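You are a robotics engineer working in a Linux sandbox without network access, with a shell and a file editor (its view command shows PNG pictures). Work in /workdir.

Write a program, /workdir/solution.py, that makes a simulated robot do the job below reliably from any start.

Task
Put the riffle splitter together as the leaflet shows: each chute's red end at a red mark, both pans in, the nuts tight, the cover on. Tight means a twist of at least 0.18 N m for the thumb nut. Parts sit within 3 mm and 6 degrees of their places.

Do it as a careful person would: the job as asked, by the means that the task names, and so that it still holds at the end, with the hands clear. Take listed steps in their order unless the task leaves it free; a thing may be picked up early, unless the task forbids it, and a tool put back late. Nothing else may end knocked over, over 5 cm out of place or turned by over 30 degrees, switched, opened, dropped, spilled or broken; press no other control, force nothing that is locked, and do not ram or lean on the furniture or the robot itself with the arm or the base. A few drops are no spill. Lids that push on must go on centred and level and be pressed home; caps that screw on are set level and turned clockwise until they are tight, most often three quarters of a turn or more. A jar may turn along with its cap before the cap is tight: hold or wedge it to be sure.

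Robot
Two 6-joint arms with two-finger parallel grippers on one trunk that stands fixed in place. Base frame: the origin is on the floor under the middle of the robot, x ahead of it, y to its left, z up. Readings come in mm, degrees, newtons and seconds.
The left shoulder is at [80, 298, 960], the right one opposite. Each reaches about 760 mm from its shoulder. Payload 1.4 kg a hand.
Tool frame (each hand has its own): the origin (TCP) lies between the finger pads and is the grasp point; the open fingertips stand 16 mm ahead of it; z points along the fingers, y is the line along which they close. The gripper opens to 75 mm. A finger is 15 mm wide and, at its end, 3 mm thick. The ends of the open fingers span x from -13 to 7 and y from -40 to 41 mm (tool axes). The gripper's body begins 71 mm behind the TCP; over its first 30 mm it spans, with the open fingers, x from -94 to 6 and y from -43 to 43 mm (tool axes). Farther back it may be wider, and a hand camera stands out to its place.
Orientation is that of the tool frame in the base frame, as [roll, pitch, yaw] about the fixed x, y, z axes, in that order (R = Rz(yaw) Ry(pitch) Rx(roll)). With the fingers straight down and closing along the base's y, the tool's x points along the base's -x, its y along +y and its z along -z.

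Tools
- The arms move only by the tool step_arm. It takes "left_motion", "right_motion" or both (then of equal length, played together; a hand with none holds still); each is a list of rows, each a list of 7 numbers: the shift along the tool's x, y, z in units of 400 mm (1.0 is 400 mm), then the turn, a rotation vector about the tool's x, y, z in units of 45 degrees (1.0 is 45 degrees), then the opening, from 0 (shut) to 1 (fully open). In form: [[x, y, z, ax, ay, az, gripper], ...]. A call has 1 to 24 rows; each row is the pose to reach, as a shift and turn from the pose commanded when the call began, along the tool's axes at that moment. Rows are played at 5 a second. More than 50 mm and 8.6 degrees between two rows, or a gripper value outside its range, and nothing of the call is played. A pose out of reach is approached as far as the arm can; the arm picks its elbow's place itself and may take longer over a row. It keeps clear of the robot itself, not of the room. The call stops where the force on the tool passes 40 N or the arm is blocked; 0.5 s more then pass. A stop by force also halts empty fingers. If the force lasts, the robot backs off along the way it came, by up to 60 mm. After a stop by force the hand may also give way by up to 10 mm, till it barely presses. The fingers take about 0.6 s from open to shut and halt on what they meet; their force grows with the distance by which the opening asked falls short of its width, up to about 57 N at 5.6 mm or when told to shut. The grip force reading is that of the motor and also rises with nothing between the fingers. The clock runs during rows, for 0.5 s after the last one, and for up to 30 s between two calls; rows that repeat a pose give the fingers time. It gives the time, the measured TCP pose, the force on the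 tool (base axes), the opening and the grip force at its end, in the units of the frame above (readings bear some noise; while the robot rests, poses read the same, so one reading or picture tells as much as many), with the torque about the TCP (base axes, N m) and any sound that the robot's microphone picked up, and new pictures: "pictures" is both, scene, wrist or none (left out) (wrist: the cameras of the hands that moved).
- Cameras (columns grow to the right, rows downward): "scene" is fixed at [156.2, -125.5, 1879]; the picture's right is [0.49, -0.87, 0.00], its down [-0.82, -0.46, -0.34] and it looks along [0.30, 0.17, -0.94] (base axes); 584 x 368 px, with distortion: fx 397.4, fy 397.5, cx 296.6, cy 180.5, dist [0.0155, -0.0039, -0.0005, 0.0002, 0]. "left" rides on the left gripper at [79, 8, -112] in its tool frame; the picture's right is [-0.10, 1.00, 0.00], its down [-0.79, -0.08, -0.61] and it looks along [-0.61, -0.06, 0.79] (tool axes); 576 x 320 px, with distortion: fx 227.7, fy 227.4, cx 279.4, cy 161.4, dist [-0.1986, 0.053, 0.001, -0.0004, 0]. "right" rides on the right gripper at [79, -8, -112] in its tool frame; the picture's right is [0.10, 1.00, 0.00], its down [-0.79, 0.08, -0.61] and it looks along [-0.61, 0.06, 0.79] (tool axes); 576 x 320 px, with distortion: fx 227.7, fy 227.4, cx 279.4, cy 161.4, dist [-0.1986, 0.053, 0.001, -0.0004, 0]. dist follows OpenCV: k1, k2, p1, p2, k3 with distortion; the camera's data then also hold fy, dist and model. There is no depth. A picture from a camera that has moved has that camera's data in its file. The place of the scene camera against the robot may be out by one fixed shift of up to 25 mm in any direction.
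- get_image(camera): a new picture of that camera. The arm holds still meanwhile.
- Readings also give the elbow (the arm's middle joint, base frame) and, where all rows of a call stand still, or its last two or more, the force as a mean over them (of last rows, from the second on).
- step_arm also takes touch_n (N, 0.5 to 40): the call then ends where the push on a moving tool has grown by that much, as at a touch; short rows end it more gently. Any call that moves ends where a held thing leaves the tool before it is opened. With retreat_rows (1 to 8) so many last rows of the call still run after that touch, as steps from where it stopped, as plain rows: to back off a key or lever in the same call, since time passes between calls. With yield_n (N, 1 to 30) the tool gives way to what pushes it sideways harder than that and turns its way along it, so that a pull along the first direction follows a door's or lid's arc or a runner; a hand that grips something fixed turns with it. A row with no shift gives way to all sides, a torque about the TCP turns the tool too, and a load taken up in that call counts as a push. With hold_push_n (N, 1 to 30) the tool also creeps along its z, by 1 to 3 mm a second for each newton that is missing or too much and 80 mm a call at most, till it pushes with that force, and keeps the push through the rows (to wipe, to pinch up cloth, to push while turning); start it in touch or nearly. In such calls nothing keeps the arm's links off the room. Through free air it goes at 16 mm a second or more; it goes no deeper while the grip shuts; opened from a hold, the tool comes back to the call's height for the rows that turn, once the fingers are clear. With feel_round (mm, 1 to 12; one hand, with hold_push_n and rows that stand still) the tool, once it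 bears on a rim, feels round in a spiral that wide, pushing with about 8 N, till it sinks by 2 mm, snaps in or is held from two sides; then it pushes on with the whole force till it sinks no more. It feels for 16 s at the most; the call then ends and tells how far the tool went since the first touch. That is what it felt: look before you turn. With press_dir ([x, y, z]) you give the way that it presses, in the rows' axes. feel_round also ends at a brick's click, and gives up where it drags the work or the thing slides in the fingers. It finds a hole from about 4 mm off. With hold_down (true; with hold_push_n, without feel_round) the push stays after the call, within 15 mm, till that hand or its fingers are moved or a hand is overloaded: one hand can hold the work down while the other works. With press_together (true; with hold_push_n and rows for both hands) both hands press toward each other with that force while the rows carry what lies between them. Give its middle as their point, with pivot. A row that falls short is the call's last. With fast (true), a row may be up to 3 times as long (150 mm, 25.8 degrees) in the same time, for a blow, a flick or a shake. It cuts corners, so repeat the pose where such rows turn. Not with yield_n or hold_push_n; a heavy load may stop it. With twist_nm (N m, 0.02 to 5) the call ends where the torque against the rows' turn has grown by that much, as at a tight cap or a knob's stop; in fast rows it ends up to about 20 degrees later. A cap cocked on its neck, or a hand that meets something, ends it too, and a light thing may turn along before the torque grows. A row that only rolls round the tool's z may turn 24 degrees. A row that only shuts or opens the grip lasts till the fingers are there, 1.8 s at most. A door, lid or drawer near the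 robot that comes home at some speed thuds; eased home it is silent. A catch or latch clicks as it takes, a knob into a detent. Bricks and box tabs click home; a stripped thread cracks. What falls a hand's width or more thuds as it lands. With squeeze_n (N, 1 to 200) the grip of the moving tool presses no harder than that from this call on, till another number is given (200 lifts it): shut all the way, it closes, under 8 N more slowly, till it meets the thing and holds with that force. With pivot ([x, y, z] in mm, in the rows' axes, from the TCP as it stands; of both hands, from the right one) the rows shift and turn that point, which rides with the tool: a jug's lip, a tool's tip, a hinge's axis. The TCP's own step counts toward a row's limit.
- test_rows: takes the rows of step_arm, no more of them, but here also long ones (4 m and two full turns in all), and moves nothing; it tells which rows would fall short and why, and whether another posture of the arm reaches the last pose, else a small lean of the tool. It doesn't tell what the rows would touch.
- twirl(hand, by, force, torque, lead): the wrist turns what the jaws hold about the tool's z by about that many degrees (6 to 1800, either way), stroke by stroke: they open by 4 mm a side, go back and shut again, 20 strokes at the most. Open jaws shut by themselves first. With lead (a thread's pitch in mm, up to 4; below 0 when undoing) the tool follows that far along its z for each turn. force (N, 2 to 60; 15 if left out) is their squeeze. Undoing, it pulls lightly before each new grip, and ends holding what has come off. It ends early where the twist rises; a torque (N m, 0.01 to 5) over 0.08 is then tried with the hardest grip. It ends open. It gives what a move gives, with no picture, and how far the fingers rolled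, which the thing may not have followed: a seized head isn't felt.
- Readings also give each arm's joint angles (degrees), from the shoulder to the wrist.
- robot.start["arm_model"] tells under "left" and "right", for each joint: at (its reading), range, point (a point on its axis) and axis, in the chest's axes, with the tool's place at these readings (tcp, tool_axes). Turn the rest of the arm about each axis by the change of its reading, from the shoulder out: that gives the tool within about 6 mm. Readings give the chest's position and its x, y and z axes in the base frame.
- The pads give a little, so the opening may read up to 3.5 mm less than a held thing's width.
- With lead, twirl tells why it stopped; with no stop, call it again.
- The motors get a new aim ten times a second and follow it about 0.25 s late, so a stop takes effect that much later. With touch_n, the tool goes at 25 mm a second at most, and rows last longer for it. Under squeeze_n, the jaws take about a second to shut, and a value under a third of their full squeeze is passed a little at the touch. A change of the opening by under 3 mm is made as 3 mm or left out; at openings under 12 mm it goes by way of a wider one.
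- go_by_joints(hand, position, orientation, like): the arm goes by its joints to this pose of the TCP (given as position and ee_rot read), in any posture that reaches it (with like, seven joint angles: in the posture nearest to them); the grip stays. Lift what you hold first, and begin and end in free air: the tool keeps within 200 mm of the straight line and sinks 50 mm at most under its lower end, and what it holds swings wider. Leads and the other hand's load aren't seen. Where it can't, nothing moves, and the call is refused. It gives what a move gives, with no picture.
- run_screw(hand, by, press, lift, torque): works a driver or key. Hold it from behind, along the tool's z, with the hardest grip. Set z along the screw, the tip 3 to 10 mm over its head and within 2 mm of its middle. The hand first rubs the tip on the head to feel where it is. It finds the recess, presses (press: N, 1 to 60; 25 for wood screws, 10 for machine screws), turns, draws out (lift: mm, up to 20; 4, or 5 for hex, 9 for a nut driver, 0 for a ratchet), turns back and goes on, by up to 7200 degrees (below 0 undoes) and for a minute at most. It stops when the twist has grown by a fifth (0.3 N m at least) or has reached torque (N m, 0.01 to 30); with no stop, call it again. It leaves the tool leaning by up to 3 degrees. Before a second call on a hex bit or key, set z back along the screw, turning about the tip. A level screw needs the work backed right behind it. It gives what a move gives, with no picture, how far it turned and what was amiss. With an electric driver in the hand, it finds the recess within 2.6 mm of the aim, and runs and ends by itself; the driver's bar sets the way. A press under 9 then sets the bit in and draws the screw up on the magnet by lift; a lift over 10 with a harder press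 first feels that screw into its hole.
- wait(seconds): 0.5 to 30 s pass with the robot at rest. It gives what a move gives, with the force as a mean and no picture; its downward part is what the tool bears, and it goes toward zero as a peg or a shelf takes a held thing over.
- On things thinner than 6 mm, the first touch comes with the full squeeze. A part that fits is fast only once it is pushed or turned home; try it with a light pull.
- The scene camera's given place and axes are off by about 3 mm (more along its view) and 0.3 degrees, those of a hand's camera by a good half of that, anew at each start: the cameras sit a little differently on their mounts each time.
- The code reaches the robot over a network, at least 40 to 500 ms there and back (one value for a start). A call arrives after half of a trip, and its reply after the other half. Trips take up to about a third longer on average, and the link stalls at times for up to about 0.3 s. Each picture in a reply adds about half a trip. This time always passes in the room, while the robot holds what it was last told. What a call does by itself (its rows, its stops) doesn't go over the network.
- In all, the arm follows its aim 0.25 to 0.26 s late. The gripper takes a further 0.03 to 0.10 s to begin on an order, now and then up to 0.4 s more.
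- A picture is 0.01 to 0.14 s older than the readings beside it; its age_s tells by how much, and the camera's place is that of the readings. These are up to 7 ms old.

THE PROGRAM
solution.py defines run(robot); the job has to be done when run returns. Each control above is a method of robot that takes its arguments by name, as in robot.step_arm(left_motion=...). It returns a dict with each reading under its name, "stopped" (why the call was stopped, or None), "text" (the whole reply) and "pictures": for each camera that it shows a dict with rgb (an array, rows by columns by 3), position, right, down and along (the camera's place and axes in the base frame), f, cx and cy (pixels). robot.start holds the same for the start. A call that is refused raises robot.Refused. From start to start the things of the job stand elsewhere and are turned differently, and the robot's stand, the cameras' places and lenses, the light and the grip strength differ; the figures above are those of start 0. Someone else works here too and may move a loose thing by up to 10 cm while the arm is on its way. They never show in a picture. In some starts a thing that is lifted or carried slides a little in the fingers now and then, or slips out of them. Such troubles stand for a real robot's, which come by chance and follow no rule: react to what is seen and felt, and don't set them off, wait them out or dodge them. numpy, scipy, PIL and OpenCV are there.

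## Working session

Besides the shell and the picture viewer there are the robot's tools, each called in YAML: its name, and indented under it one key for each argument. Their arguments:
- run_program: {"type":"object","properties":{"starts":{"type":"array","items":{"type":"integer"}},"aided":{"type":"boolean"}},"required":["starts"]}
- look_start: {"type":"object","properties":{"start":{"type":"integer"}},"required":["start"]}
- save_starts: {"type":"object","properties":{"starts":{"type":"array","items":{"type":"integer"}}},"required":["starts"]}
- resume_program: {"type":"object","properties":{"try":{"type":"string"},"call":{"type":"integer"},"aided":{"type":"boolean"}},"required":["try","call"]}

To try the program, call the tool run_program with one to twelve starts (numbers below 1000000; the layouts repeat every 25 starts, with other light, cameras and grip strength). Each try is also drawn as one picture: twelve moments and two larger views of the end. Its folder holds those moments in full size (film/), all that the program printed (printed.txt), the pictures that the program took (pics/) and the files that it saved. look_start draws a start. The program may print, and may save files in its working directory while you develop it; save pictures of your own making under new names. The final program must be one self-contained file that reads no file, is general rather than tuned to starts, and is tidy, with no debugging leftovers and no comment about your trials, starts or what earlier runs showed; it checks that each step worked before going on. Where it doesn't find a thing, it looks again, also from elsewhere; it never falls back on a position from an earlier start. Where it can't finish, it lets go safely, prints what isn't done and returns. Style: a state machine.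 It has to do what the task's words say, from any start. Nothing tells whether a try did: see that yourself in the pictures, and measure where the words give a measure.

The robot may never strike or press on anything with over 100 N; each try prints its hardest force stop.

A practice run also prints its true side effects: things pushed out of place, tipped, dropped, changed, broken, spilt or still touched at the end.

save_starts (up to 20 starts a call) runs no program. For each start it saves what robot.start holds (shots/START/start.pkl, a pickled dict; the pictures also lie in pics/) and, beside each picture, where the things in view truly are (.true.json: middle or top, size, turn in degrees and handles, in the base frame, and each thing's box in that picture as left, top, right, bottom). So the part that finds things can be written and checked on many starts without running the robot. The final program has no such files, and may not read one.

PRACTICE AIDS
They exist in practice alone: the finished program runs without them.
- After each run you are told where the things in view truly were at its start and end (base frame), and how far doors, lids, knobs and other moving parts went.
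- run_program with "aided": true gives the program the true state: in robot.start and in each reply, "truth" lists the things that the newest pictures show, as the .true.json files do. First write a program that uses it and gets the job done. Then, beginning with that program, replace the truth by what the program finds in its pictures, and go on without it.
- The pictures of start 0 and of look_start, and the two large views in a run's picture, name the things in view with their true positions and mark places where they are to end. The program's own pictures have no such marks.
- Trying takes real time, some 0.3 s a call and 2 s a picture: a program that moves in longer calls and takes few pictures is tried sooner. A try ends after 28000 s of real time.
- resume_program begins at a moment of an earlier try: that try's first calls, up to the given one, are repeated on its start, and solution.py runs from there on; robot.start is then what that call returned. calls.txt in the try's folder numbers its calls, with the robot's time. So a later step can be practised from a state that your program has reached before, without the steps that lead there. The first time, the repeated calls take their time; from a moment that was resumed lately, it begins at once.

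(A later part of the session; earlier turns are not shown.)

```bash
cd /workdir; cat src/i_plan.py; cat old_hands.py
```

```text
# ---------------------------------------------------------------- choosing the next move
# A seat is a place on the frame; poses are the ways in which a part may lie in it. A move takes a part
# with one arm and grip to a goal: one of a seat's poses, or (with no seat) a place on the bench from
# which it can be taken anew. A pan may be set down short of its seat by along, and is then pushed home.

Seat = namedtuple('Seat', 'name kind poses')
Move = namedtuple('Move', 'cost part arm grip seat goal along')
HOVER = 36.0
PAN_SHORT = 78.0


def leaflet_steps(far_first):
    """The seats in the leaflet's order; those of one step may be filled in any order."""
    chutes = [[Seat('chute %d' % (i + 1), 'chute', [flat(0, SLOT_PITCH * (4.5 - i), SLOT_FLOOR, 180 * (i % 2))])
               for i in range(first, 10, 2)] for first in ((0, 1) if far_first else (1, 0))]
    pans = [Seat(name, 'pan', [flat(k * BAY_X, 0, PLATE_TOP, yaw) for yaw in (0, 180)]) for name, k in (('far pan', 1), ('near pan', -1))]
    nuts = [Seat(name, 'nut', [flat(0, k * STUD_Y, NUT_LOOSE, yaw) for yaw in range(0, 360, 15)])
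            for name, k in (('left nut', 1), ('right nut', -1))]
    hopper, cover = (Seat(kind, kind, [flat(0, 0, z, yaw) for yaw in (0, 180)]) for kind, z in (('hopper', SHELF_TOP), ('cover', COVER_SEAT)))
    return [pans, *chutes, [hopper], nuts, [cover]]


def grip_end(goal, grip):
    """1 if the hand is at the left end of a part that lies at goal on the frame, else -1."""
    return 1 if (goal @ grip.pose)[1, 3] > goal[1, 3] else -1


def pan_slope(along):
    """The slope of a pan with its front in the bay and its bottom on the bay's end rim."""
    return np.degrees((RIM_TOP - PLATE_TOP) / (PAN_END + 89 - along)) if along > 2 else 0.0


def way_in(kind, goal, end, along):
    """Poses on the frame that a part passes on its way to goal; it is let go in the last one."""
    if kind == 'chute':
        return [shift(3, goal[1, 3], 126) @ ry(-10) @ shift(0, -goal[1, 3], -SLOT_FLOOR + 5) @ goal, shift(z=14) @ goal]
    if kind == 'pan':
        front = goal[:3, 3] - end * PAN_END * EY
        return [shift(*front) @ shift(x * np.sign(goal[0, 3]), end * y, z) @ rx(end * slope) @ shift(*-front) @ goal
                for x, y, z, slope in ((10, max(along, 9), 30, 8), (0, max(along, 9), 0, 8), (0, along, 0, pan_slope(along)))]
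    return [shift(z=HOVER) @ goal, goal]


def strain(room, least):
    """The cost of leaving the joints this little room; infinite below least."""
    return np.where(room < least, np.inf, np.clip(9 - room, 0, None) ** 2 / 18)


class Planner:
    """Finds the cheapest move that brings a loose part to, or nearer to, one of some seats."""

    def __init__(self, arms, frame, bench, failures):
        self.arms, self.frame, self.bench, self.failures = arms, frame, bench, failures
        self.belief, self.known = frame.belief, {}

    def squeeze(self, arm, tool, opening, part, fingers=True):
        """The cost of how near the hand comes to things other than part; infinite if too near."""
        key = (arm, (tool * 100).round().astype(int).tobytes(), opening, part)
            others = self.belief.walls + [(other.shape, other.where()) for other in self.belief.parts if other is not part]
            pieces = hand_pieces(arm.sign, tool, opening)
            body = clearance(pieces[2:], others, 16)
            tips = clearance(pieces[:2], others, 7) if fingers and body > 4 else 7
            self.known[key] = np.inf if body < 4 or tips < 1.5 else (16 - body) ** 2 / 50 + (7 - tips) ** 2 / 15

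    def reach_costs(self, arm, poses, grips):
        """Costs, as far as the joints go, of each grip on a part at each of these poses."""
        tools = poses[:, None] @ np.array([grip.pose for grip in grips])
        room = np.minimum(arm.room(tools), arm.room(shift(z=HOVER) @ tools) + 1)
        return strain(room, 2) + [grip.cost for grip in grips]

    def room_cost(self, arm, part, pose, grip):
        return sum(self.squeeze(arm, shift(z=z) @ pose @ grip.pose, grip.opening, part) / share for z, share in ((0, 1), (HOVER, 3)))

    def takes(self, part):
        """Ways (cost, arm, index of the grip) in which the joints could take a part, cheapest first."""
        if part.holder in self.arms:
            return [(0.0, part.holder, i) for i, grip in enumerate(GRIPS[part.kind]) if grip is part.holder.grip]
        costs = [(cost + self.failures[part, arm, i] + 0.3 * self.failures[part], arm, i) for arm in self.arms
                 for i, cost in enumerate(self.reach_costs(arm, part.where()[None], GRIPS[part.kind])[0]) if cost < np.inf]
        return sorted(costs, key=lambda way: way[0])

    def take_cost(self, arm, part, grip):
        return 0.0 if part.holder is arm else self.room_cost(arm, part, part.where(), grip)

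    def fits(self, seats):
        """Moves without a part, by arm and index of the grip, in which the joints could fill these seats."""
        kind, found = seats[0].kind, defaultdict(list)
        for seat, along in product(seats, (0.0, PAN_SHORT) if kind == 'pan' else (0.0,)):
            for goal, arm, end in product(seat.poses, self.arms, (1, -1)):
                chosen = [(i, grip) for i, grip in enumerate(GRIPS[kind]) if grip.fitting and grip_end(goal, grip) == end]
                if not chosen or (along and not self.pushes(goal, end, along)):
                    continue
                poses = self.frame.where() @ np.array(way_in(kind, goal, end, along))
                costs = strain(arm.room(poses[:, None] @ np.array([grip.pose for _, grip in chosen])).min(0), 3)
                for (i, grip), cost in zip(chosen, costs + along / 50 + 0.3 * self.failures[seat.name]):
                    if cost < np.inf:
                        found[arm, i].append(Move(cost, None, arm, grip, seat, goal, along))
        return {key: sorted(moves, key=lambda move: move.cost) for key, moves in found.items()}

    def fit_cost(self, move, part):
        kind = move.seat.kind
        poses = way_in(kind, move.goal, grip_end(move.goal, move.grip), move.along)[1:]
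        return max(self.squeeze(move.arm, self.frame.where() @ pose @ move.grip.pose, move.grip.width + 14,
                                part if part.holder else None, kind != 'chute') for pose in poses)

    def pushes(self, goal, end, along):
        """The best way (cost, arm, pose of the fingertips' leading edge on the tool) to push a pan home, or None."""
        key = (goal[0, 3], end, round(along, -1))
            ways = []
            for arm, yaw, lean, roll in product(self.arms, range(-30, 31, 10), (0, 8, 16, 24, 32), (30, 40, 50, 60)):
                tool = hold((0, 0, 0), end * yaw, lean, -end * roll)
                tips = apply(tool, corners_of((-8, 6.5), (-6, 6), (FINGERTIP,)))
                tool = shift(*-tips[end * tips[:, 1] < (end * tips[:, 1]).min() + 1].mean(0)) @ tool
                poses = np.array([self.frame.where() @ shift(goal[0, 3], end * (PAN_END + y), 33) @ tool for y in (-6, along + 12)])
                ways.append((strain(arm.room(poses).min(), 3) + abs(yaw) / 60, arm, inv(tool), poses))
            pans = [part for part in self.belief.parts if part.seat is None and part.holder is self.frame] + [None]
            ways = [(cost + max(self.squeeze(arm, pose, 6, pans[0]) for pose in poses), arm, tip)
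                    for cost, arm, tip, poses in ways if cost < np.inf]
            self.known[key] = min((way for way in ways if way[0] < np.inf), key=lambda way: way[0], default=None)

    def direct(self, parts, fits):
        options = sorted(((cost + move.cost, part, move) for part in parts for cost, arm, i in self.takes(part)
                          for move in fits.get((arm, i), ())), key=lambda option: option[0])
        best = None
        for cost, part, move in options:
            if best and cost > best.cost:
                break
            cost += self.take_cost(move.arm, part, move.grip)
            cost += self.fit_cost(move, part) if cost < np.inf else 0
            if cost < (best.cost if best else np.inf):
                best = move._replace(cost=cost, part=part)
        return best

    def spots(self, part):
        """Upright poses on the bench with free room round them, and their costs."""
        others = self.belief.walls + [(other.shape, other.where()) for other in self.belief.parts if other is not part]
        x, y = self.bench.half
        places = apply(self.bench.pose, corners_of(np.arange(30 - x, x, 28), np.arange(30 - y, y, 35), (0,)))
        near = np.min([shape.distance(apply(inv(pose), places + 4 * EZ)) for shape, pose in others], axis=0)
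        places = places[near > part.shape.high[:2].min() + 16]
        yaws = (0,) if part.kind == 'nut' else range(0, 360, 20)
        poses = np.array([flat(*place, yaw) for place in places for yaw in yaws])
        corners = corners_of(*zip(part.shape.low, part.shape.high))
        edge = self.bench.inside(corners @ poses[:, :3, :3].transpose(0, 2, 1) + poses[:, None, :3, 3]).min(1)
        way = sum(np.linalg.norm(poses[:, :2, 3] - other.where()[:2, 3], axis=1) for other in (part, self.frame))
        keep = edge > 14
        return poses[keep], (way / 400 + np.clip(45 - edge, 0, None) / 20)[keep], others

    def staged(self, part, fits):
        """A move to a place on the bench from which one of fits can take the part; with no fits, to any place."""
        grips = GRIPS[part.kind]
        firsts = [(cost + self.take_cost(arm, part, grips[i]), arm, i) for cost, arm, i in self.takes(part)]
        seconds = [(min((move.cost + self.fit_cost(move, part) for move in moves[:8]), default=np.inf), *key)
                   for key, moves in fits.items()] if fits else firsts
        poses, costs, others = self.spots(part)
        tables = []
        for ways in (firsts, seconds):
            ways = [way for way in ways if way[0] < np.inf]
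            if not ways or not len(poses):
                return None
            tables.append((ways, np.hstack([cost + self.reach_costs(arm, poses, grips[i:i + 1]) for cost, arm, i in ways])))
        costs = costs + sum(table.min(1) for _, table in tables)
        best = None
        for n in np.argsort(costs)[:400]:
            if costs[n] >= (best.cost - 0.5 if best else np.inf):
                break
            room = clearance([(part.shape, shift(z=26) @ poses[n])], [(s, shift(z=26) @ T) for s, T in others], 26)
            if room < 13:
                continue
            chosen = [min(((table[n, k] - table[n].min() + self.room_cost(ways[k][1], part, poses[n], grips[ways[k][2]]), k)
                           for k in np.argsort(table[n])[:8] if table[n, k] < np.inf)) for ways, table in tables]
            cost = costs[n] + (26 - room) / 10 + chosen[0][0] + chosen[1][0]
            if cost < (best.cost if best else np.inf):
                _, arm, i = tables[0][0][chosen[0][1]]
                best = Move(cost, part, arm, grips[i], None, poses[n], 0.0)
        return best

    def choose(self, seats):
        parts = [part for part in self.belief.parts if part.kind == seats[0].kind and part.seat is None]
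        fits = self.fits(seats)
        best = self.direct(parts, fits)
        if best and best.cost < 5:
            return best
        parts.sort(key=lambda part: min((way[0] for way in self.takes(part)), default=np.inf))
        for part in parts:
            move = self.staged(part, fits) if fits else None
            if move:
                return best if best and best.cost < move.cost + 1.5 else move
        return best
# ---------------------------------------------------------------- taking and setting down

SAME = np.eye(4)
SLOP = dict(chute=(.3, 1.5, .3), pan=(2, 1.5, 1), hopper=(3, 1.5, 1), nut=(.5, 3, .5), cover=(1, 2, 1))
WEIGHT = dict(chute=1, pan=3, hopper=4, nut=0.5, cover=3)
RESTING = spread(.5, .5, .1, .1, .1, .5)


class Hands:
    def __init__(self, robot):
        self.belief = Belief(BENCH_HEIGHT)
        self.left, self.right = self.arms = [Arm(robot, self.belief, side) for side in ('left', 'right')]
        self.frame = None

    def look(self, arm, tag=''):
        view = arm.view()
        found = self.belief.observe(view, arm, self.belief.parts)
        snap(self.belief, view, arm, found, tag)  # DEV
        return view

    def pick(self, arm, part, grip):
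        arm.travel(shift(z=36) @ part.where() @ grip.pose, grip.opening, look=True)
        self.belief.loosen(part.index, RESTING * 9)
        self.look(arm, 'pick')
        if part.match < 0.25:
            raise Trouble('the %s is not where it was' % part.kind)
        offset = inv(grip.pose)
        tolerance = np.array([2, 2, 1.2, 2, 2, 2])
        note('pick hover miss', arm.miss(offset, shift(z=36) @ part.where()))  # DEV
        arm.settle(offset, shift(z=28) @ part.where(), [6, 5, 18, 5, 5, 5])
        arm.steer(offset, part.where(), tolerance)
        arm.settle(offset, part.where(), [3, 3, 2, 3, 3, 3], 3)
        note('pick miss', arm.miss(offset, part.where()))  # DEV
        before = inv(part.where()) @ arm.where()
        arm.fingers(0)
        note('width', arm.width, arm.reply[arm.side + '_gripper_force'])  # DEV
        if abs(arm.width + 1.2 - grip.width) > 3:
            raise Trouble('the fingers missed the %s' % part.kind)
        off = gap(SAME, inv(grip.pose) @ before) * [1, 0, 1, 0, 1, 0]
        held = grip.pose @ nudge(SAME, off)
        part.put(arm, arm.where() @ inv(held), about(held, spread(1.2, .15, 1.2, *SLOP[part.kind])))
        arm.friction.doubt(WEIGHT[part.kind])
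        arm.glide(shift(z=36) @ arm.where(), 8, look=True)
        self.look(arm, 'lifted')
        note('held', gap(SAME, grip.pose @ part.pose), part.match)  # DEV

    def release(self, arm, part, opening, seat, doubt):
        arm.fingers(opening)
        part.put(self.frame, self.frame.where() @ seat, doubt)
        arm.friction.doubt(WEIGHT[part.kind])
        arm.glide(shift(z=35) @ arm.where(), 8, look=True)
        self.look(arm, 'placed')
        note('PLACED', gap(seat, part.pose), part.match)  # DEV

    def insert(self, arm, part, seat):
        edge = inv(seat) @ shift(-26, seat[1, 3], 62)
        goal = lambda x, y, z, pitch: self.frame.where() @ shift(x - 26, seat[1, 3] + y, z) @ ry(-pitch)
        tolerance = np.array([1.3, .4, 1.8, 1, 2, .7])
        arm.travel(goal(3, 0, 128, 10) @ inv(part.pose @ edge), look=True)
        self.look(arm, 'hover')
        note('held', gap(SAME, self.grip.pose @ part.pose), part.match)  # DEV
        arm.settle(part.pose @ edge, goal(3, 0, 119, 10), [6, 3, 16, 3, 4, 3])
        for y in (0, 0, .7, -.7, 1.3, -1.3):
            arm.steer(part.pose @ edge, goal(3, y, 98, 10), tolerance)
            note('  P1', arm.miss(part.pose @ edge, goal(3, y, 98, 10)))  # DEV
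            arm.settle(part.pose @ edge, goal(3, y, 97, 10), [2.2, .6, 3.5, 1.5, 3, 1], 3)
            note('  P1', arm.miss(part.pose @ edge, goal(3, y, 97, 10)))  # DEV
            arm.steer(part.pose @ edge, goal(3, y, 82, 10), tolerance, free=False)
            m = arm.miss(part.pose @ edge, goal(3, y, 82, 10))
            note('  P2', m)  # DEV
            if m[2] > -7.5:
                arm.steer(part.pose @ edge, goal(-3, y, 82, 8), tolerance, free=False)
                note('  P3', arm.miss(part.pose @ edge, goal(-3, y, 82, 8)))  # DEV
                arm.steer(part.pose @ edge, goal(-2, y, 76, 0), tolerance, free=False)
                note('  P4', arm.miss(part.pose @ edge, goal(-2, y, 76, 0)))  # DEV
                if arm.miss(part.pose @ inv(seat) @ shift(26, seat[1, 3], 62), goal(52, 0, 76, 0))[2] > -11:
                    break
            arm.glide(goal(3, 0, 102, 10) @ inv(part.pose @ edge), look=True)
            self.look(arm, 'again')
        self.release(arm, part, self.grip.width + 9, seat, spread(1, 1, 3, 2, 2, 1))

    def hopper_on(self, arm, other, part, seat):
        hole = lambda k: part.pose @ inv(seat) @ shift(0, 128.3 * k, 113.3)
        goal = lambda z, roll, x=0, y=0: self.frame.where() @ shift(x, y - 128.3, z) @ rx(roll)
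        tolerance = np.array([.45, .45, 1.5, .6, 1.5, .6])
        arm.travel(goal(150, 3.5) @ inv(hole(-1)), look=True)
        self.look(arm, 'hover')
        note('held', gap(SAME, self.grip.pose @ part.pose), part.match)  # DEV
        other.travel(other.viewpoint(apply(self.frame.where(), (0, 128, 131)), -40, 24, 70), look=True)
        self.look(other, 'other')
        note('held', gap(SAME, self.grip.pose @ part.pose), part.match)  # DEV
        for x, y in ((0, 0), (0, 0), (1, 0), (-1, 0), (0, 1), (0, -1)):
            arm.steer(hole(-1), goal(138, 3.5, x, y), tolerance, look=True)
            self.look(arm, 'near')
            arm.settle(hole(-1), goal(135, 3.5, x, y), [.7, .7, 2.5, 1, 2, 1.5])
            note('  P1', arm.miss(hole(-1), goal(135, 3.5, x, y)))  # DEV
            arm.steer(hole(-1), goal(122, 3.5, x, y), tolerance, free=False, look=True)
            self.look(arm, 'in')
            m = arm.miss(hole(-1), goal(122, 3.5))
            note('  P2', m)  # DEV
            if m[2] > -6:
                break
        far = lambda z, x=0: self.frame.where() @ shift(x, 128.3, z) @ rx((z - 122) / 4.48)
        tolerance = np.array([.4, 1.5, 1.5, .6, 1.5, .25])
        for x in (0, 0, 1, -1, 2, -2):
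            arm.steer(hole(1), far(136, x), tolerance, free=False)
            for _ in range(4):
                self.look(other, 'other')
                m = arm.miss(hole(1), far(135, x))
                note('  Q1', m, 'held', gap(SAME, self.grip.pose @ part.pose))  # DEV
                if abs(m[0]) < .7 and abs(m[2]) < 3:
                    break
                arm.steer(hole(1), far(135, x), tolerance, free=False)
            arm.steer(hole(1), far(119, x), tolerance, free=False)
            self.look(other, 'other in')
            m = arm.miss(hole(1), far(119))
            note('  Q2', m)  # DEV
            if m[2] > -8:
                break
        arm.steer(part.pose, self.frame.where() @ shift(z=-2) @ seat, [1, 1, 1, .5, 1, .5], free=False)
        note('  Q3', arm.miss(part.pose, self.frame.where() @ seat))  # DEV
        self.release(arm, part, 18, seat, spread(1, 1, 3, 1, 2, .5))
        self.look(other, 'other placed')
        note('PLACED', gap(seat, part.pose), part.match)  # DEV

    def nut_on(self, arm, part, seat):
        goal = lambda z: self.frame.where() @ shift(z=z - seat[2, 3]) @ seat
        tolerance = np.array([.45, .45, 1.5, 1.5, 1.5, 4])
        arm.travel(goal(160) @ inv(part.pose), look=True)
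        self.look(arm, 'hover')
        note('held', gap(SAME, self.grip.pose @ part.pose), part.match)  # DEV
        arm.steer(part.pose, goal(139), tolerance, look=True)
        self.look(arm, 'near')
        arm.settle(part.pose, goal(135), [.7, .7, 2.5, 2, 2, 6])
        note('  P1', arm.miss(part.pose, goal(135)))  # DEV
        for _ in range(3):
            arm.steer(part.pose, goal(120), tolerance, free=False, look=True)
            self.look(arm, 'in')
            note('  P2', arm.miss(part.pose, goal(120)))  # DEV
            if arm.miss(part.pose, goal(120))[2] > -5:
                break
        self.release(arm, part, 40, shift(z=123 - seat[2, 3]) @ seat, spread(.5, .5, 3, 1, 1, .1))

    def strokes(self, arm, part):
        obstacles, best = arm.obstacles(part), []
        for lean in (10, 18, 25, 32, 40, 47):
            run = []
            for yaw in range(130, -131, -10):
                pose = self.frame.where() @ shift(0, part.pose[1, 3], 116.8) @ round_hold(5, yaw, lean)
                free = (arm.reaches(pose, 5) and arm.reaches(shift(z=25) @ pose, 3)
                        and clearance(hand_pieces(arm.sign, pose, 38), obstacles, 4) > 3)
                run = run + [(yaw, lean)] if free else []
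                best = max(best, run, key=len)
        note('strokes', best[0], best[-1])  # DEV
        return best

    def tighten(self, arm, part, squeeze, count):
        run = self.strokes(arm, part)
        stud = lambda z: self.frame.where() @ shift(0, np.sign(part.pose[1, 3]) * 128.3, z)
        tool = lambda z, i: stud(z) @ round_hold(5, *run[i])
        arm.travel(tool(part.pose[2, 3] + 22, 0), 38, look=True)
        self.look(arm, 'above')
        for stroke in range(count):
            z = part.pose[2, 3]
            arm.settle(inv(round_hold(5, *run[0])), stud(z), [2, 2, 1.5, 3, 3, 6], 3)
            arm.fingers(0, squeeze_n=squeeze)
            width = arm.width
            arm.follow([arm.joints(tool(z - 1.5, i)) for i in range(1, len(run))], free=False)
            m = arm.miss(inv(round_hold(5, *run[-1])), stud(z - 1.5))
            note('  s', stroke, 'z', z, m.round(1), 'M', arm.reply[arm.side + '_moment'], arm.reply[arm.side + '_contact_force'], width, arm.width, arm.reply[arm.side + '_gripper_force'], 'lag', (arm.command - arm.q).round(1))  # DEV
            arm.fingers(38)
            arm.follow([arm.joints(tool(z, i)) for i in range(len(run) - 2, -1, -1)], look=True)
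            self.belief.loosen(part.index, spread(.1, .1, .7, .1, .1, 0))
            self.look(arm, 'open')
        arm.glide(shift(z=25) @ arm.where())

    def cover_on(self, arm, part, seat):
        goal = lambda rise: self.frame.where() @ shift(z=rise) @ seat
        tolerance = np.array([.5, .5, 1.5, .5, .8, .4])
        arm.travel(goal(35) @ inv(part.pose), look=True)
        self.look(arm, 'hover')
        note('held', gap(SAME, self.grip.pose @ part.pose), part.match)  # DEV
        arm.steer(part.pose, goal(17), tolerance, look=True)
        self.look(arm, 'near')
        arm.settle(part.pose, goal(12), [.8, .8, 2.5, 1, 1.5, .5])
        note('  P1', arm.miss(part.pose, goal(12)))  # DEV
        arm.steer(part.pose, goal(-5), tolerance, free=False, look=True)
        self.look(arm, 'in')
        note('  P2', arm.miss(part.pose, goal(0)))  # DEV
        self.release(arm, part, 40, seat, spread(2, 2, 3, 1, 2, 1))

    def pan_in(self, arm, part, seat, along):
        k = np.sign(seat[0, 3])
        goal = lambda x, z, roll=0: self.frame.where() @ shift(k * x, along, z) @ shift(*seat[:3, 3]) @ rx(roll) @ shift(*-seat[:3, 3]) @ seat
        tolerance = np.array([.7, .7, 1.5, .7, 1.5, .6])
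        arm.travel(goal(11, 38) @ inv(part.pose), look=True)
        self.look(arm, 'hover')
        note('held', gap(SAME, self.grip.pose @ part.pose), part.match)  # DEV
        arm.steer(part.pose, goal(4, 17), tolerance, look=True)
        self.look(arm, 'near')
        arm.settle(part.pose, goal(1, 12), [1.3, 1.3, 2.5, 1.2, 2, 1])
        note('  P1', arm.miss(part.pose, goal(1, 12)))  # DEV
        rest = goal(0, 6.4, 4.2) if along else goal(0, 0)
        arm.steer(part.pose, shift(z=-2) @ rest, tolerance, free=False)
        note('  P2', arm.miss(part.pose, rest))  # DEV
        self.release(arm, part, 18, inv(self.frame.where()) @ rest, spread(2, 2, 1, 1, 1, 1.5))

    def pan_home(self, arm, part, seat):
        best, obstacles = [], arm.obstacles(part)
        for yaw, lean, roll in product(range(-20, 31, 10), (0, 6, 12, 18, 24), (-40, -50, -60)):
            tool = hold((0, 0, 0), yaw, lean, roll)
            tips = apply(tool, corners_of((-8, 6.5), (-3, 3), (16,)))
            tip = shift(*-tips[tips[:, 1] < tips[:, 1].min() + 1].mean(0)) @ tool
            poses = [self.frame.where() @ shift(62, 86 + y, 32) @ tip for y in (-2, 30, 75)]
            if all(arm.reaches(pose, 5) for pose in poses):
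                best.append((min(clearance(hand_pieces(1, pose, 0), obstacles, 12) for pose in poses) - abs(yaw) / 20, yaw, lean, roll, tip))
        note('push', max(best, key=lambda b: b[0])[:4])  # DEV
        tip = inv(max(best, key=lambda b: b[0])[4])
        goal = lambda x, y, z=32: self.frame.where() @ shift(x, y + 86.3, z)
        tolerance = np.array([.6, .8, 1.5, 3, 3, 3])
        arm.travel(goal(62, part.pose[1, 3] + 25, 40) @ inv(tip), 0, look=True)
        self.look(arm, 'before push')
        arm.settle(tip, goal(62, part.pose[1, 3] + 5), [1.2, 3, 3, 4, 4, 4])
        for y in (35, 12, 0, 0):
            arm.glide(goal(62, y) @ inv(tip), 3, free=False, look=True)
            at = (inv(self.frame.where()) @ arm.where() @ tip)[:3, 3]
            y = at[1] - 86.3
            roll = np.degrees(8.1 / (174.3 - y)) if y > 3 else 0
            part.put(self.frame, self.frame.where() @ shift(part.pose[0, 3], y, 7.4 + roll * 1.5) @ rx(roll) @ rz(yaw_of(part.pose)), spread(2, 2, 1, .7, .7, 1.5))
            self.look(arm, 'pushed')
            note('  pushed', at, gap(seat, part.pose), part.match)  # DEV
        arm.glide(goal(62, 40, 55) @ inv(tip), look=True)
        self.look(arm, 'after push')
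        note('PLACED', gap(seat, part.pose), part.match)  # DEV
```

run_program:
  starts: [0,22]

```text
start 0: the program ran to its end; ended at 102 s after 26 calls; force stops 0; side effects: none; picture: runs/014_start0/film.png
truly, at the start (base frame, mm): splitter frame middle [513.0, 34.0, 805.0], turned -92.0 degrees; chute middle [364.0, 160.0, 765.0], turned 175.0 degrees; chute middle [380.0, 222.0, 765.0], turned 85.0 degrees; chute middle [379.0, 289.0, 765.0], turned 72.0 degrees; chute middle [384.0, 345.0, 765.0], turned -109.0 degrees; chute middle [411.0, 417.0, 765.0], turned 94.0 degrees; chute middle [481.0, 234.0, 765.0], turned -176.0 degrees; chute middle [478.0, 283.0, 765.0], turned 90.0 degrees; chute middle [454.0, 326.0, 765.0], turned -119.0 degrees; chute middle [475.0, 378.0, 765.0], turned -83.0 degrees; chute middle [457.0, 470.0, 765.0], turned 115.0 degrees; catch pan middle [551.0, 309.0, 761.0], turned -91.0 degrees; catch pan middle [698.0, 376.0, 761.0], turned -119.0 degrees; hopper middle [422.0, -292.0, 763.0], turned 91.0 degrees; dust cover middle [564.0, -236.0, 756.0], turned -91.0 degrees; thumb nut middle [672.0, -215.0, 748.0], turned 116.0 degrees
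truly, at the end (base frame, mm): splitter frame middle [513.0, 34.0, 805.0], turned -92.0 degrees; chute middle [364.0, 160.0, 765.0], turned 175.0 degrees; chute middle [380.0, 222.0, 765.0], turned 85.0 degrees; chute middle [379.0, 289.0, 765.0], turned 72.0 degrees; chute middle [384.0, 345.0, 765.0], turned -109.0 degrees; chute middle [411.0, 417.0, 765.0], turned 94.0 degrees; chute middle [481.0, 234.0, 765.0], turned -176.0 degrees; chute middle [478.0, 283.0, 765.0], turned 90.0 degrees; chute middle [454.0, 326.0, 765.0], turned -119.0 degrees; chute middle [475.0, 378.0, 765.0], turned -83.0 degrees; chute middle [457.0, 470.0, 765.0], turned 115.0 degrees; catch pan middle [551.0, 309.0, 761.0], turned -91.0 degrees; catch pan middle [698.0, 376.0, 761.0], turned -119.0 degrees; hopper middle [422.0, -292.0, 763.0], turned 91.0 degrees; dust cover middle [564.0, -236.0, 756.0], turned -91.0 degrees; thumb nut middle [672.0, -215.0, 748.0], turned 116.0 degrees
truly, parts that move: brown sample box lid flap turns from 90 (shut) to 0 (open) degrees: 0 at the start, 0 to 0 on the way, 0 at the end

start 22: the program ran to its end; ended at 98 s after 26 calls; force stops 0; side effects: none; picture: runs/014_start22/film.png
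truly, at the start (base frame, mm): splitter frame middle [526.0, 27.0, 805.0], turned 92.0 degrees; chute middle [391.0, 150.0, 765.0], turned -19.0 degrees; chute middle [369.0, 281.0, 765.0], turned 91.0 degrees; chute middle [368.0, 247.0, 765.0], turned 90.0 degrees; chute middle [407.0, 355.0, 765.0], turned -85.0 degrees; chute middle [425.0, 428.0, 765.0], turned 46.0 degrees; chute middle [385.0, 207.0, 765.0], turned 73.0 degrees; chute middle [449.0, 275.0, 765.0], turned 161.0 degrees; chute middle [486.0, 338.0, 765.0], turned -105.0 degrees; chute middle [490.0, 375.0, 765.0], turned -94.0 degrees; chute middle [423.0, 484.0, 765.0], turned -88.0 degrees; catch pan middle [568.0, 340.0, 761.0], turned -90.0 degrees; catch pan middle [706.0, 396.0, 761.0], turned -111.0 degrees; hopper middle [428.0, -343.0, 763.0], turned -91.0 degrees; dust cover middle [576.0, -267.0, 756.0], turned -93.0 degrees; thumb nut middle [749.0, -234.0, 748.0], turned -105.0 degrees
truly, at the end (base frame, mm): splitter frame middle [526.0, 27.0, 805.0], turned 92.0 degrees; chute middle [391.0, 150.0, 765.0], turned -19.0 degrees; chute middle [369.0, 281.0, 765.0], turned 91.0 degrees; chute middle [368.0, 247.0, 765.0], turned 90.0 degrees; chute middle [407.0, 355.0, 765.0], turned -85.0 degrees; chute middle [425.0, 428.0, 765.0], turned 46.0 degrees; chute middle [385.0, 207.0, 765.0], turned 73.0 degrees; chute middle [449.0, 275.0, 765.0], turned 161.0 degrees; chute middle [486.0, 338.0, 765.0], turned -105.0 degrees; chute middle [490.0, 375.0, 765.0], turned -94.0 degrees; chute middle [423.0, 484.0, 765.0], turned -88.0 degrees; catch pan middle [568.0, 340.0, 761.0], turned -90.0 degrees; catch pan middle [706.0, 396.0, 761.0], turned -111.0 degrees; hopper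 middle [428.0, -343.0, 763.0], turned -91.0 degrees; dust cover middle [576.0, -267.0, 756.0], turned -93.0 degrees; thumb nut middle [749.0, -234.0, 748.0], turned -105.0 degrees
truly, parts that move: brown sample box lid flap turns from 90 (shut) to 0 (open) degrees: 0 at the start, 0 to 0 on the way, 0 at the end
```

```bash
cd /workdir; cat lg.sh; grep -v " try " runs/014_start0/log.txt | cut -c1-170; echo; grep -v " try \| found " runs/014_start22/log.txt | cut -c1-170
```

```text
#!/bin/bash
# lg.sh RUN START [grep pattern] [width]
echo "## $2"; grep -v " pic " /workdir/runs/$1_start$2/log.txt | grep -E "${3:-.}" | sed -E 's/^\[([0-9]+) [0-9]+s [0-9]+r\]/\1/; s/ +/ /g; s/\[ /[/g; s/ \]/]/g' | cut -c1-${4:-150}
[1 0s 2r] KEY taken 
[2 2s 4r] KEY left joints allow a turn about the tool's z of [90.0, -160.0]
[3 6s 10r] KEY right joints allow a turn about the tool's z of [90.0, -140.0]
[3 6s 10r] pic 1 fix fr:211/0.81
[4 9s 15r] KEY right joints allow a turn about the tool's z of [130.0, -100.0]
[4 9s 15r] pic 2 fix fr:175/0.86
[5 12s 20r] KEY right joints allow a turn about the tool's z of [70.0, -170.0]
[5 12s 21r] pic 3 fix fr:223/0.78
[6 17s 27r] KEY right joints allow a turn about the tool's z of [110.0, -130.0]
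[6 17s 27r] pic 4 look_at fr:230/0.91 le:54/0.83
[6 17s 28r] found hopper [ 420. -296.    0.] 0 0
[6 17s 28r] found nut [ 558. -447.    0.] 0 0
[7 21s 34r] KEY right joints allow a turn about the tool's z of [120.0, -120.0]
[7 21s 34r] pic 5 look_at fr:25/0.96 le:32/1.00
[7 21s 34r] found nut [ 670. -222.   -0.] 0 0
[8 26s 39r] KEY right joints allow a turn about the tool's z of [160.0, -90.0]
[9 29s 44r] KEY left joints allow a turn about the tool's z of [130.0, -100.0]
[9 29s 44r] pic 6 fix fr:211/0.76 le:33/0.39 ho:130/0.65 nu:16/1.00 nu:16/1.00
[10 33s 49r] KEY left joints allow a turn about the tool's z of [90.0, -150.0]
[10 33s 50r] pic 7 fix fr:190/0.81 le:31/0.55 ho:125/0.56 nu:16/1.00
[11 36s 54r] KEY left joints allow a turn about the tool's z of [160.0, -80.0]
[11 36s 55r] pic 8 fix fr:218/0.82 le:20/0.25 ho:104/0.73 nu:16/0.81 nu:11/1.00
[12 40s 60r] KEY left joints allow a turn about the tool's z of [110.0, -120.0]
[12 40s 60r] pic 9 look_at fr:193/0.27 le:47/0.38 nu:16/0.25
[12 40s 60r] GONE nut [ 670.33 -223.44] 16 0.25 {2: 0.24926470588235294}
[12 40s 62r] found chute [450. 329.  -0.] -30 0
[12 40s 62r] found chute [474. 237.  -0.] -86 0
[12 40s 62r] found chute [472. 380.  -0.] 6 0
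[12 40s 62r] found chute [473. 286.  -0.] 179 0
[12 40s 62r] found chute [409. 421.  -0.] -177 0
[13 44s 68r] KEY left joints allow a turn about the tool's z of [110.0, -130.0]
[13 44s 68r] pic 10 look_at fr:23/0.22 le:32/0.94
[13 44s 68r] found pan [704. 377.   0.] -30 0
[13 44s 68r] MISSING ['cover', 'pan', 'chute', 'nut']
[14 48s 72r] KEY left joints allow a turn about the tool's z of [130.0, -110.0]
[14 48s 72r] pic 11 look_at fr:10/0.20 le:16/0.94 ch:10/0.40 pa:87/0.62
[14 48s 73r] GONE chute [471.56 380.01] 10 0.4 {2: 0.9974715549936789, 5: 0.3333333333333333}
[14 48s 73r] found cover [566. 311.  -0.] -2 0
[14 48s 73r] found chute [461. 475.   0.] -156 0
[14 48s 73r] found chute [479. 381.  -0.] 6 0
[15 52s 78r] KEY left joints allow a turn about the tool's z of [90.0, -150.0]
[15 52s 78r] pic 12 look_at fr:254/0.44 le:55/0.87 ho:62/0.39 nu:9/0.78 ch:20/0.35 pa:100/0.53 co:76/0.29
[15 52s 78r] GONE chute [472.39 236.98] 20 0.35 {2: 0.3216374269005848, 5: 0.0}
[15 52s 78r] found chute [485. 235.  -0.] -86 0
[16 55s 82r] KEY left joints allow a turn about the tool's z of [100.0, -140.0]
[16 55s 83r] pic 13 look_at fr:174/0.29 le:37/0.19 ch:35/0.63 ch:28/0.71 ch:40/0.60 co:44/0.20 ch:36/0.31 ch:24/0.25 ch:24/0.21
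[16 55s 83r] GONE chute [461.17 474.65] 36 0.31 {2: 0.6232771822358346, 5: 0.3617021276595745}
[16 55s 83r] GONE chute [485.19 234.86] 24 0.21 {2: 0.7969264544456641, 5: 0.0}
[16 55s 83r] found chute [379. 348.  -0.] -20 0
[16 55s 83r] found chute [373. 293.   0.] 160 0
[16 55s 83r] found chute [356. 166.  -0.] -96 0
[16 55s 83r] found chute [473. 238.  -0.] -86 0
[16 55s 83r] found nut [475. 336.   0.] 0 0
[17 60s 90r] KEY left joints allow a turn about the tool's z of [120.0, -120.0]
[17 60s 90r] pic 14 look_at fr:133/0.86 le:16/0.31 ho:128/0.68 nu:16/1.00 ch:9/0.22 ch:26/0.12 pa:62/0.13 co:60/0.18 ch:4/0.00 ch:17/0.35 ch:31/0.35
[17 60s 90r] GONE chute [448.69 328.32] 9 0.22 {2: 1.0, 5: 0.0}
[17 60s 90r] GONE chute [471.23 285.28] 26 0.12 {2: 0.7647577092511013, 5: 0.0}
[17 60s 90r] GONE chute [356.25 166.21] 17 0.35 {2: 0.3740648379052369, 5: 0.0}
[17 60s 90r] GONE chute [472.79 237.59] 31 0.35 {2: 0.6568228105906314, 5: 0.0}
[17 60s 90r] found chute [368. 157.   0.] -96 0
[17 60s 90r] found chute [484. 278.  -0.] 179 0
[17 60s 90r] found chute [486. 228.   0.] -86 0
[17 60s 90r] found chute [461. 321.  -0.] -30 0
[18 65s 96r] KEY left joints allow a turn about the tool's z of [120.0, -120.0]
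[18 65s 96r] pic 15 look_at le:7/0.86 pa:110/0.60
[19 69s 102r] KEY left joints allow a turn about the tool's z of [100.0, -130.0]
[19 69s 102r] pic 16 look_at fr:256/0.90 le:64/0.81 ho:103/0.63 nu:15/1.00 pa:44/0.25 co:12/0.33
[20 75s 108r] KEY left joints allow a turn about the tool's z of [90.0, -160.0]
[21 78s 113r] KEY right joints allow a turn about the tool's z of [100.0, -140.0]
[21 78s 113r] pic 17 look_at fr:9/1.00 le:12/0.92 nu:17/1.00
[22 82s 119r] KEY right joints allow a turn about the tool's z of [140.0, -100.0]
[22 82s 119r] pic 18 look_at fr:223/0.94 le:47/0.91 ch:10/0.20 pa:46/0.43 co:24/0.79 ch:13/0.62 ch:5/0.00 ch:6/0.00 ch:7/0.29 ch:14/0.57 ch:20/0.80 ch:16/0.81
[23 86s 124r] KEY right joints allow a turn about the tool's z of [130.0, -110.0]
[23 86s 124r] pic 19 look_at fr:217/0.85 le:40/0.70 ho:152/0.77 nu:16/1.00 pa:49/0.20
[24 91s 132r] KEY right joints allow a turn about the tool's z of [110.0, -130.0]
[24 91s 132r] pic 20 look_at fr:126/0.89 le:17/0.24 ho:45/0.71 ch:24/0.04 co:15/0.13 ch:20/0.50 ch:19/0.32 ch:33/0.33 ch:32/0.66 ch:17/0.94 ch:21/0.57 ch:24/0.88
[24 91s 132r] GONE chute [406.65 419.36] 24 0.04 {2: 0.7385019710906702, 5: 0.0}
[24 91s 132r] GONE chute [378.87 347.82] 19 0.32 {2: 0.7838283828382838, 5: 0.0}
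[24 91s 132r] GONE chute [372.66 292.31] 33 0.33 {2: 0.6839577329490875, 5: 0.0}
[24 91s 133r] found chute [384. 288.   0.] 160 0
[24 91s 133r] found chute [384. 219.   0.] 172 0
[24 91s 133r] found chute [390. 344.   0.] -20 0
[25 98s 142r] KEY right joints allow a turn about the tool's z of [110.0, -120.0]
[25 98s 142r] pic 21 look_at 
[26 102s 148r] KEY right joints allow a turn about the tool's z of [120.0, -110.0]
[26 102s 149r] pic 22 look_at fr:246/0.85 le:61/0.74 pa:66/0.27 co:33/0.24 ch:22/0.50 ch:15/0.53 ch:22/0.91 ch:27/0.67 ch:22/0.91 ch:15/0.80 ch:19/0.89 ch:19/0.84
[26 102s 149r] END ['pan', 'chute']

[1 0s 2r] KEY taken 
[2 3s 5r] KEY left joints allow a turn about the tool's z of [90.0, -160.0]
[3 6s 10r] KEY right joints allow a turn about the tool's z of [90.0, -140.0]
[3 6s 10r] pic 1 fix fr:203/0.76
[4 9s 15r] KEY right joints allow a turn about the tool's z of [130.0, -100.0]
[4 9s 15r] pic 2 fix fr:184/0.82
[5 13s 20r] KEY right joints allow a turn about the tool's z of [70.0, -170.0]
[5 13s 21r] pic 3 fix fr:233/0.77
[6 17s 27r] KEY right joints allow a turn about the tool's z of [110.0, -130.0]
[6 17s 27r] pic 4 look_at fr:216/0.85 le:45/0.49
[7 20s 32r] KEY right joints allow a turn about the tool's z of [110.0, -120.0]
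[7 20s 32r] pic 5 look_at fr:26/0.73 le:34/0.21 co:53/0.98
[8 25s 37r] KEY right joints allow a turn about the tool's z of [150.0, -90.0]
[9 29s 42r] KEY left joints allow a turn about the tool's z of [130.0, -100.0]
[9 29s 43r] pic 6 fix fr:207/0.73 le:5/0.80 ho:129/0.64 co:63/0.90 nu:16/0.44 nu:15/0.47
[10 32s 48r] KEY left joints allow a turn about the tool's z of [90.0, -150.0]
[10 32s 48r] pic 7 fix fr:178/0.74 le:29/0.21 ho:115/0.58 co:46/0.67
[11 35s 53r] KEY left joints allow a turn about the tool's z of [160.0, -80.0]
[11 35s 53r] pic 8 fix fr:207/0.75 le:18/0.11 ho:99/0.75 co:74/0.97 nu:11/0.82 nu:13/0.69
[12 39s 59r] KEY left joints allow a turn about the tool's z of [120.0, -120.0]
[12 39s 59r] pic 9 look_at fr:216/0.41 le:55/0.15 nu:16/0.56 nu:15/0.40
[13 43s 65r] KEY left joints allow a turn about the tool's z of [110.0, -130.0]
[13 43s 65r] pic 10 look_at fr:23/0.26 le:47/0.09
[13 43s 66r] MISSING ['chute']
[14 46s 70r] KEY left joints allow a turn about the tool's z of [130.0, -100.0]
[14 46s 70r] pic 11 look_at fr:9/0.00 le:9/0.33 ch:11/0.00 ch:13/0.00 ch:11/0.36 pa:81/0.73 pa:110/0.53
[14 46s 70r] GONE chute [477.05 372.02] 11 0.0 {2: 0.9603174603174603, 5: 0.031746031746031744}
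[14 46s 70r] GONE chute [473.33 333.6 ] 13 0.0 {2: 0.9915966386554622, 5: 0.01762114537444934}
[14 46s 70r] GONE chute [407.75 485.23] 11 0.36 {2: 0.7815315315315315, 5: 0.032}
[15 50s 74r] KEY left joints allow a turn about the tool's z of [110.0, -130.0]
[15 50s 75r] pic 12 look_at fr:159/0.30 le:55/0.16 co:21/0.00 nu:16/0.00 nu:16/0.25 pa:99/0.38 pa:73/0.62
[16 53s 79r] KEY left joints allow a turn about the tool's z of [100.0, -140.0]
[16 53s 79r] pic 13 look_at fr:178/0.35 le:52/0.17 nu:16/0.50 nu:16/0.50 ch:36/0.14 ch:35/0.31 ch:32/0.06 ch:38/0.29 pa:51/0.29 ch:33/0.58
[16 53s 79r] GONE chute [409.81 426.79] 36 0.14 {2: 0.6534526854219949, 5: 0.0}
[16 53s 79r] GONE chute [436.78 267.6 ] 35 0.31 {2: 0.8392715756136183, 5: 0.20930232558139536}
[16 53s 79r] GONE chute [378.98 136.62] 32 0.06 {2: 0.8213333333333334, 5: 0.3698630136986301}
[16 53s 79r] GONE chute [393.45 350.57] 38 0.29 {2: 0.3408203125, 5: 0.04}
[17 58s 85r] KEY left joints allow a turn about the tool's z of [120.0, -120.0]
[17 58s 86r] pic 14 look_at fr:126/0.82 le:18/0.00 ho:126/0.61 co:30/0.97 pa:60/0.07 pa:68/0.03 ch:9/0.11 ch:35/0.20 ch:10/0.10 ch:27/0.07 ch:31/0.13 ch:28/0.18
[17 58s 86r] GONE chute [484.03 362.22] 9 0.11 {2: 0.8267419962335216, 5: 0.0}
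[17 58s 86r] GONE chute [441.46 259.74] 35 0.2 {2: 0.129783693843594, 5: 0.0}
[17 58s 86r] GONE chute [377.74 189.46] 27 0.07 {2: 0.1268591426071741, 5: 0.0}
[17 58s 86r] GONE chute [384.   131.59] 31 0.13 {2: 0.4387846291331546, 5: 0.0}
[17 58s 86r] GONE chute [479.15 324.85] 28 0.18 {2: 0.9056122448979592, 5: 0.0}
[18 64s 94r] KEY left joints allow a turn about the tool's z of [120.0, -120.0]
[18 64s 94r] pic 15 look_at pa:113/0.57 pa:27/0.93
[19 68s 100r] KEY left joints allow a turn about the tool's z of [110.0, -130.0]
[19 68s 100r] pic 16 look_at fr:222/0.32 le:55/0.22 ho:100/0.45 co:43/0.30 nu:16/0.06 nu:15/0.20 pa:33/0.18
[20 73s 107r] KEY left joints allow a turn about the tool's z of [90.0, -160.0]
[21 76s 111r] KEY right joints allow a turn about the tool's z of [90.0, -140.0]
[21 76s 111r] pic 17 look_at fr:13/0.54 le:18/0.22 ho:36/0.42 co:84/1.00 nu:16/1.00 nu:16/1.00
[22 81s 117r] KEY right joints allow a turn about the tool's z of [130.0, -100.0]
[22 81s 117r] pic 18 look_at fr:251/0.78 le:42/0.14 co:73/1.00 nu:15/1.00 nu:15/1.00 pa:39/0.21 pa:36/0.08 ch:6/0.17 ch:8/0.25 ch:10/0.20 ch:29/0.79 ch:11/0.91
[23 84s 122r] KEY right joints allow a turn about the tool's z of [130.0, -110.0]
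[23 84s 122r] pic 19 look_at fr:223/0.78 le:19/0.11 ho:155/0.78 co:50/0.64 pa:40/0.07
[24 88s 128r] KEY right joints allow a turn about the tool's z of [100.0, -130.0]
[24 88s 128r] pic 20 look_at fr:140/0.83 le:30/0.00 ho:31/0.16 co:62/0.98 nu:16/1.00 nu:16/1.00 pa:41/0.10 ch:30/0.13 ch:29/0.10 ch:25/0.12 ch:33/0.61 ch:29/0.69 ch:29/0.
[24 88s 128r] GONE chute [359.21 229.37] 30 0.13 {2: 0.7928802588996764, 5: 0.0}
[25 94s 136r] KEY right joints allow a turn about the tool's z of [110.0, -130.0]
[25 94s 136r] pic 21 look_at le:13/0.00 nu:17/0.88 nu:16/1.00
[26 98s 142r] KEY right joints allow a turn about the tool's z of [120.0, -120.0]
[26 98s 143r] pic 22 look_at fr:238/0.84 le:59/0.22 co:6/1.00 nu:16/1.00 nu:16/1.00 pa:78/0.06 pa:56/0.23 ch:31/0.16 ch:20/0.20 ch:16/0.44 ch:30/0.73 ch:27/0.81 ch:14/0.8
[26 98s 143r] GONE chute [416.65 416.15] 31 0.16 {2: 0.7660818713450293, 5: 0.0}
[26 98s 143r] END ['chute']
```

```bash
cd /workdir; cat obs.py; python obs.py 014_start0 "6 8 9 13" 2 0.8
```

```text
import sys,cv2,glob,numpy as np
d=glob.glob(f'/workdir/runs/{sys.argv[1]}*')[0]; idx=list(eval(sys.argv[2])); cols=int(sys.argv[3]) if len(sys.argv)>3 else 2; sc=float(sys.argv[4]) if len(sys.argv)>4 else .65
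o=[cv2.imread(f'{d}/obs/{i:03d}.jpg') for i in idx]; o=[i for i in o if i is not None]
if len(sys.argv)>5: x0,x1,y0,y1=eval(sys.argv[5]); o=[i[y0:y1,x0:x1] for i in o]
o=[cv2.resize(i,None,fx=sc,fy=sc,interpolation=cv2.INTER_AREA if sc<1 else cv2.INTER_CUBIC) for i in o]
while len(o)%cols: o.append(np.zeros_like(o[0]))
cv2.imwrite('/workdir/tmp/a.png',np.vstack([np.hstack(o[i:i+cols]) for i in range(0,len(o),cols)]))Traceback (most recent call last):
  File "/workdir/obs.py", line 2, in <module>
    d=glob.glob(f'/workdir/runs/{sys.argv[1]}*')[0]; idx=list(eval(sys.argv[2])); cols=int(sys.argv[3]) if len(sys.argv)>3 else 2; sc=float(sys.argv[4]) if len(sys.argv)>4 else .65
                                                              ~~~~^^^^^^^^^^^^^
  File "<string>", line 1
    6 8 9 13
      ^
SyntaxError: invalid syntax
```

View /workdir/tmp/a.png

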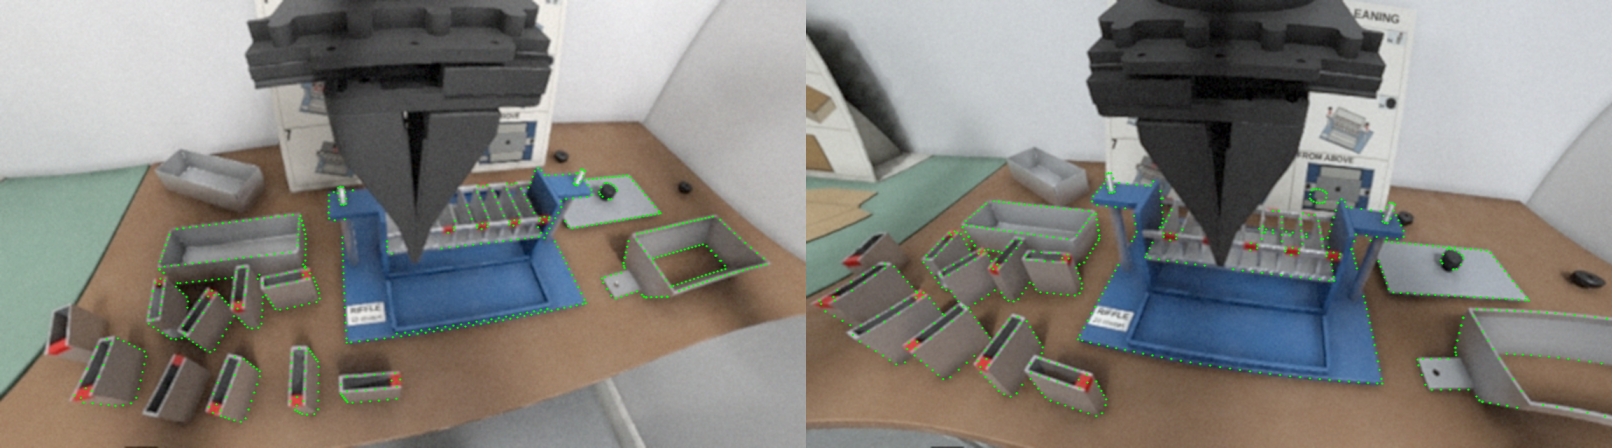

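```bash
cd /workdir; python obs.py 014_start0 "6,8,9,13" 2 0.7
```

```text
(no output)
```

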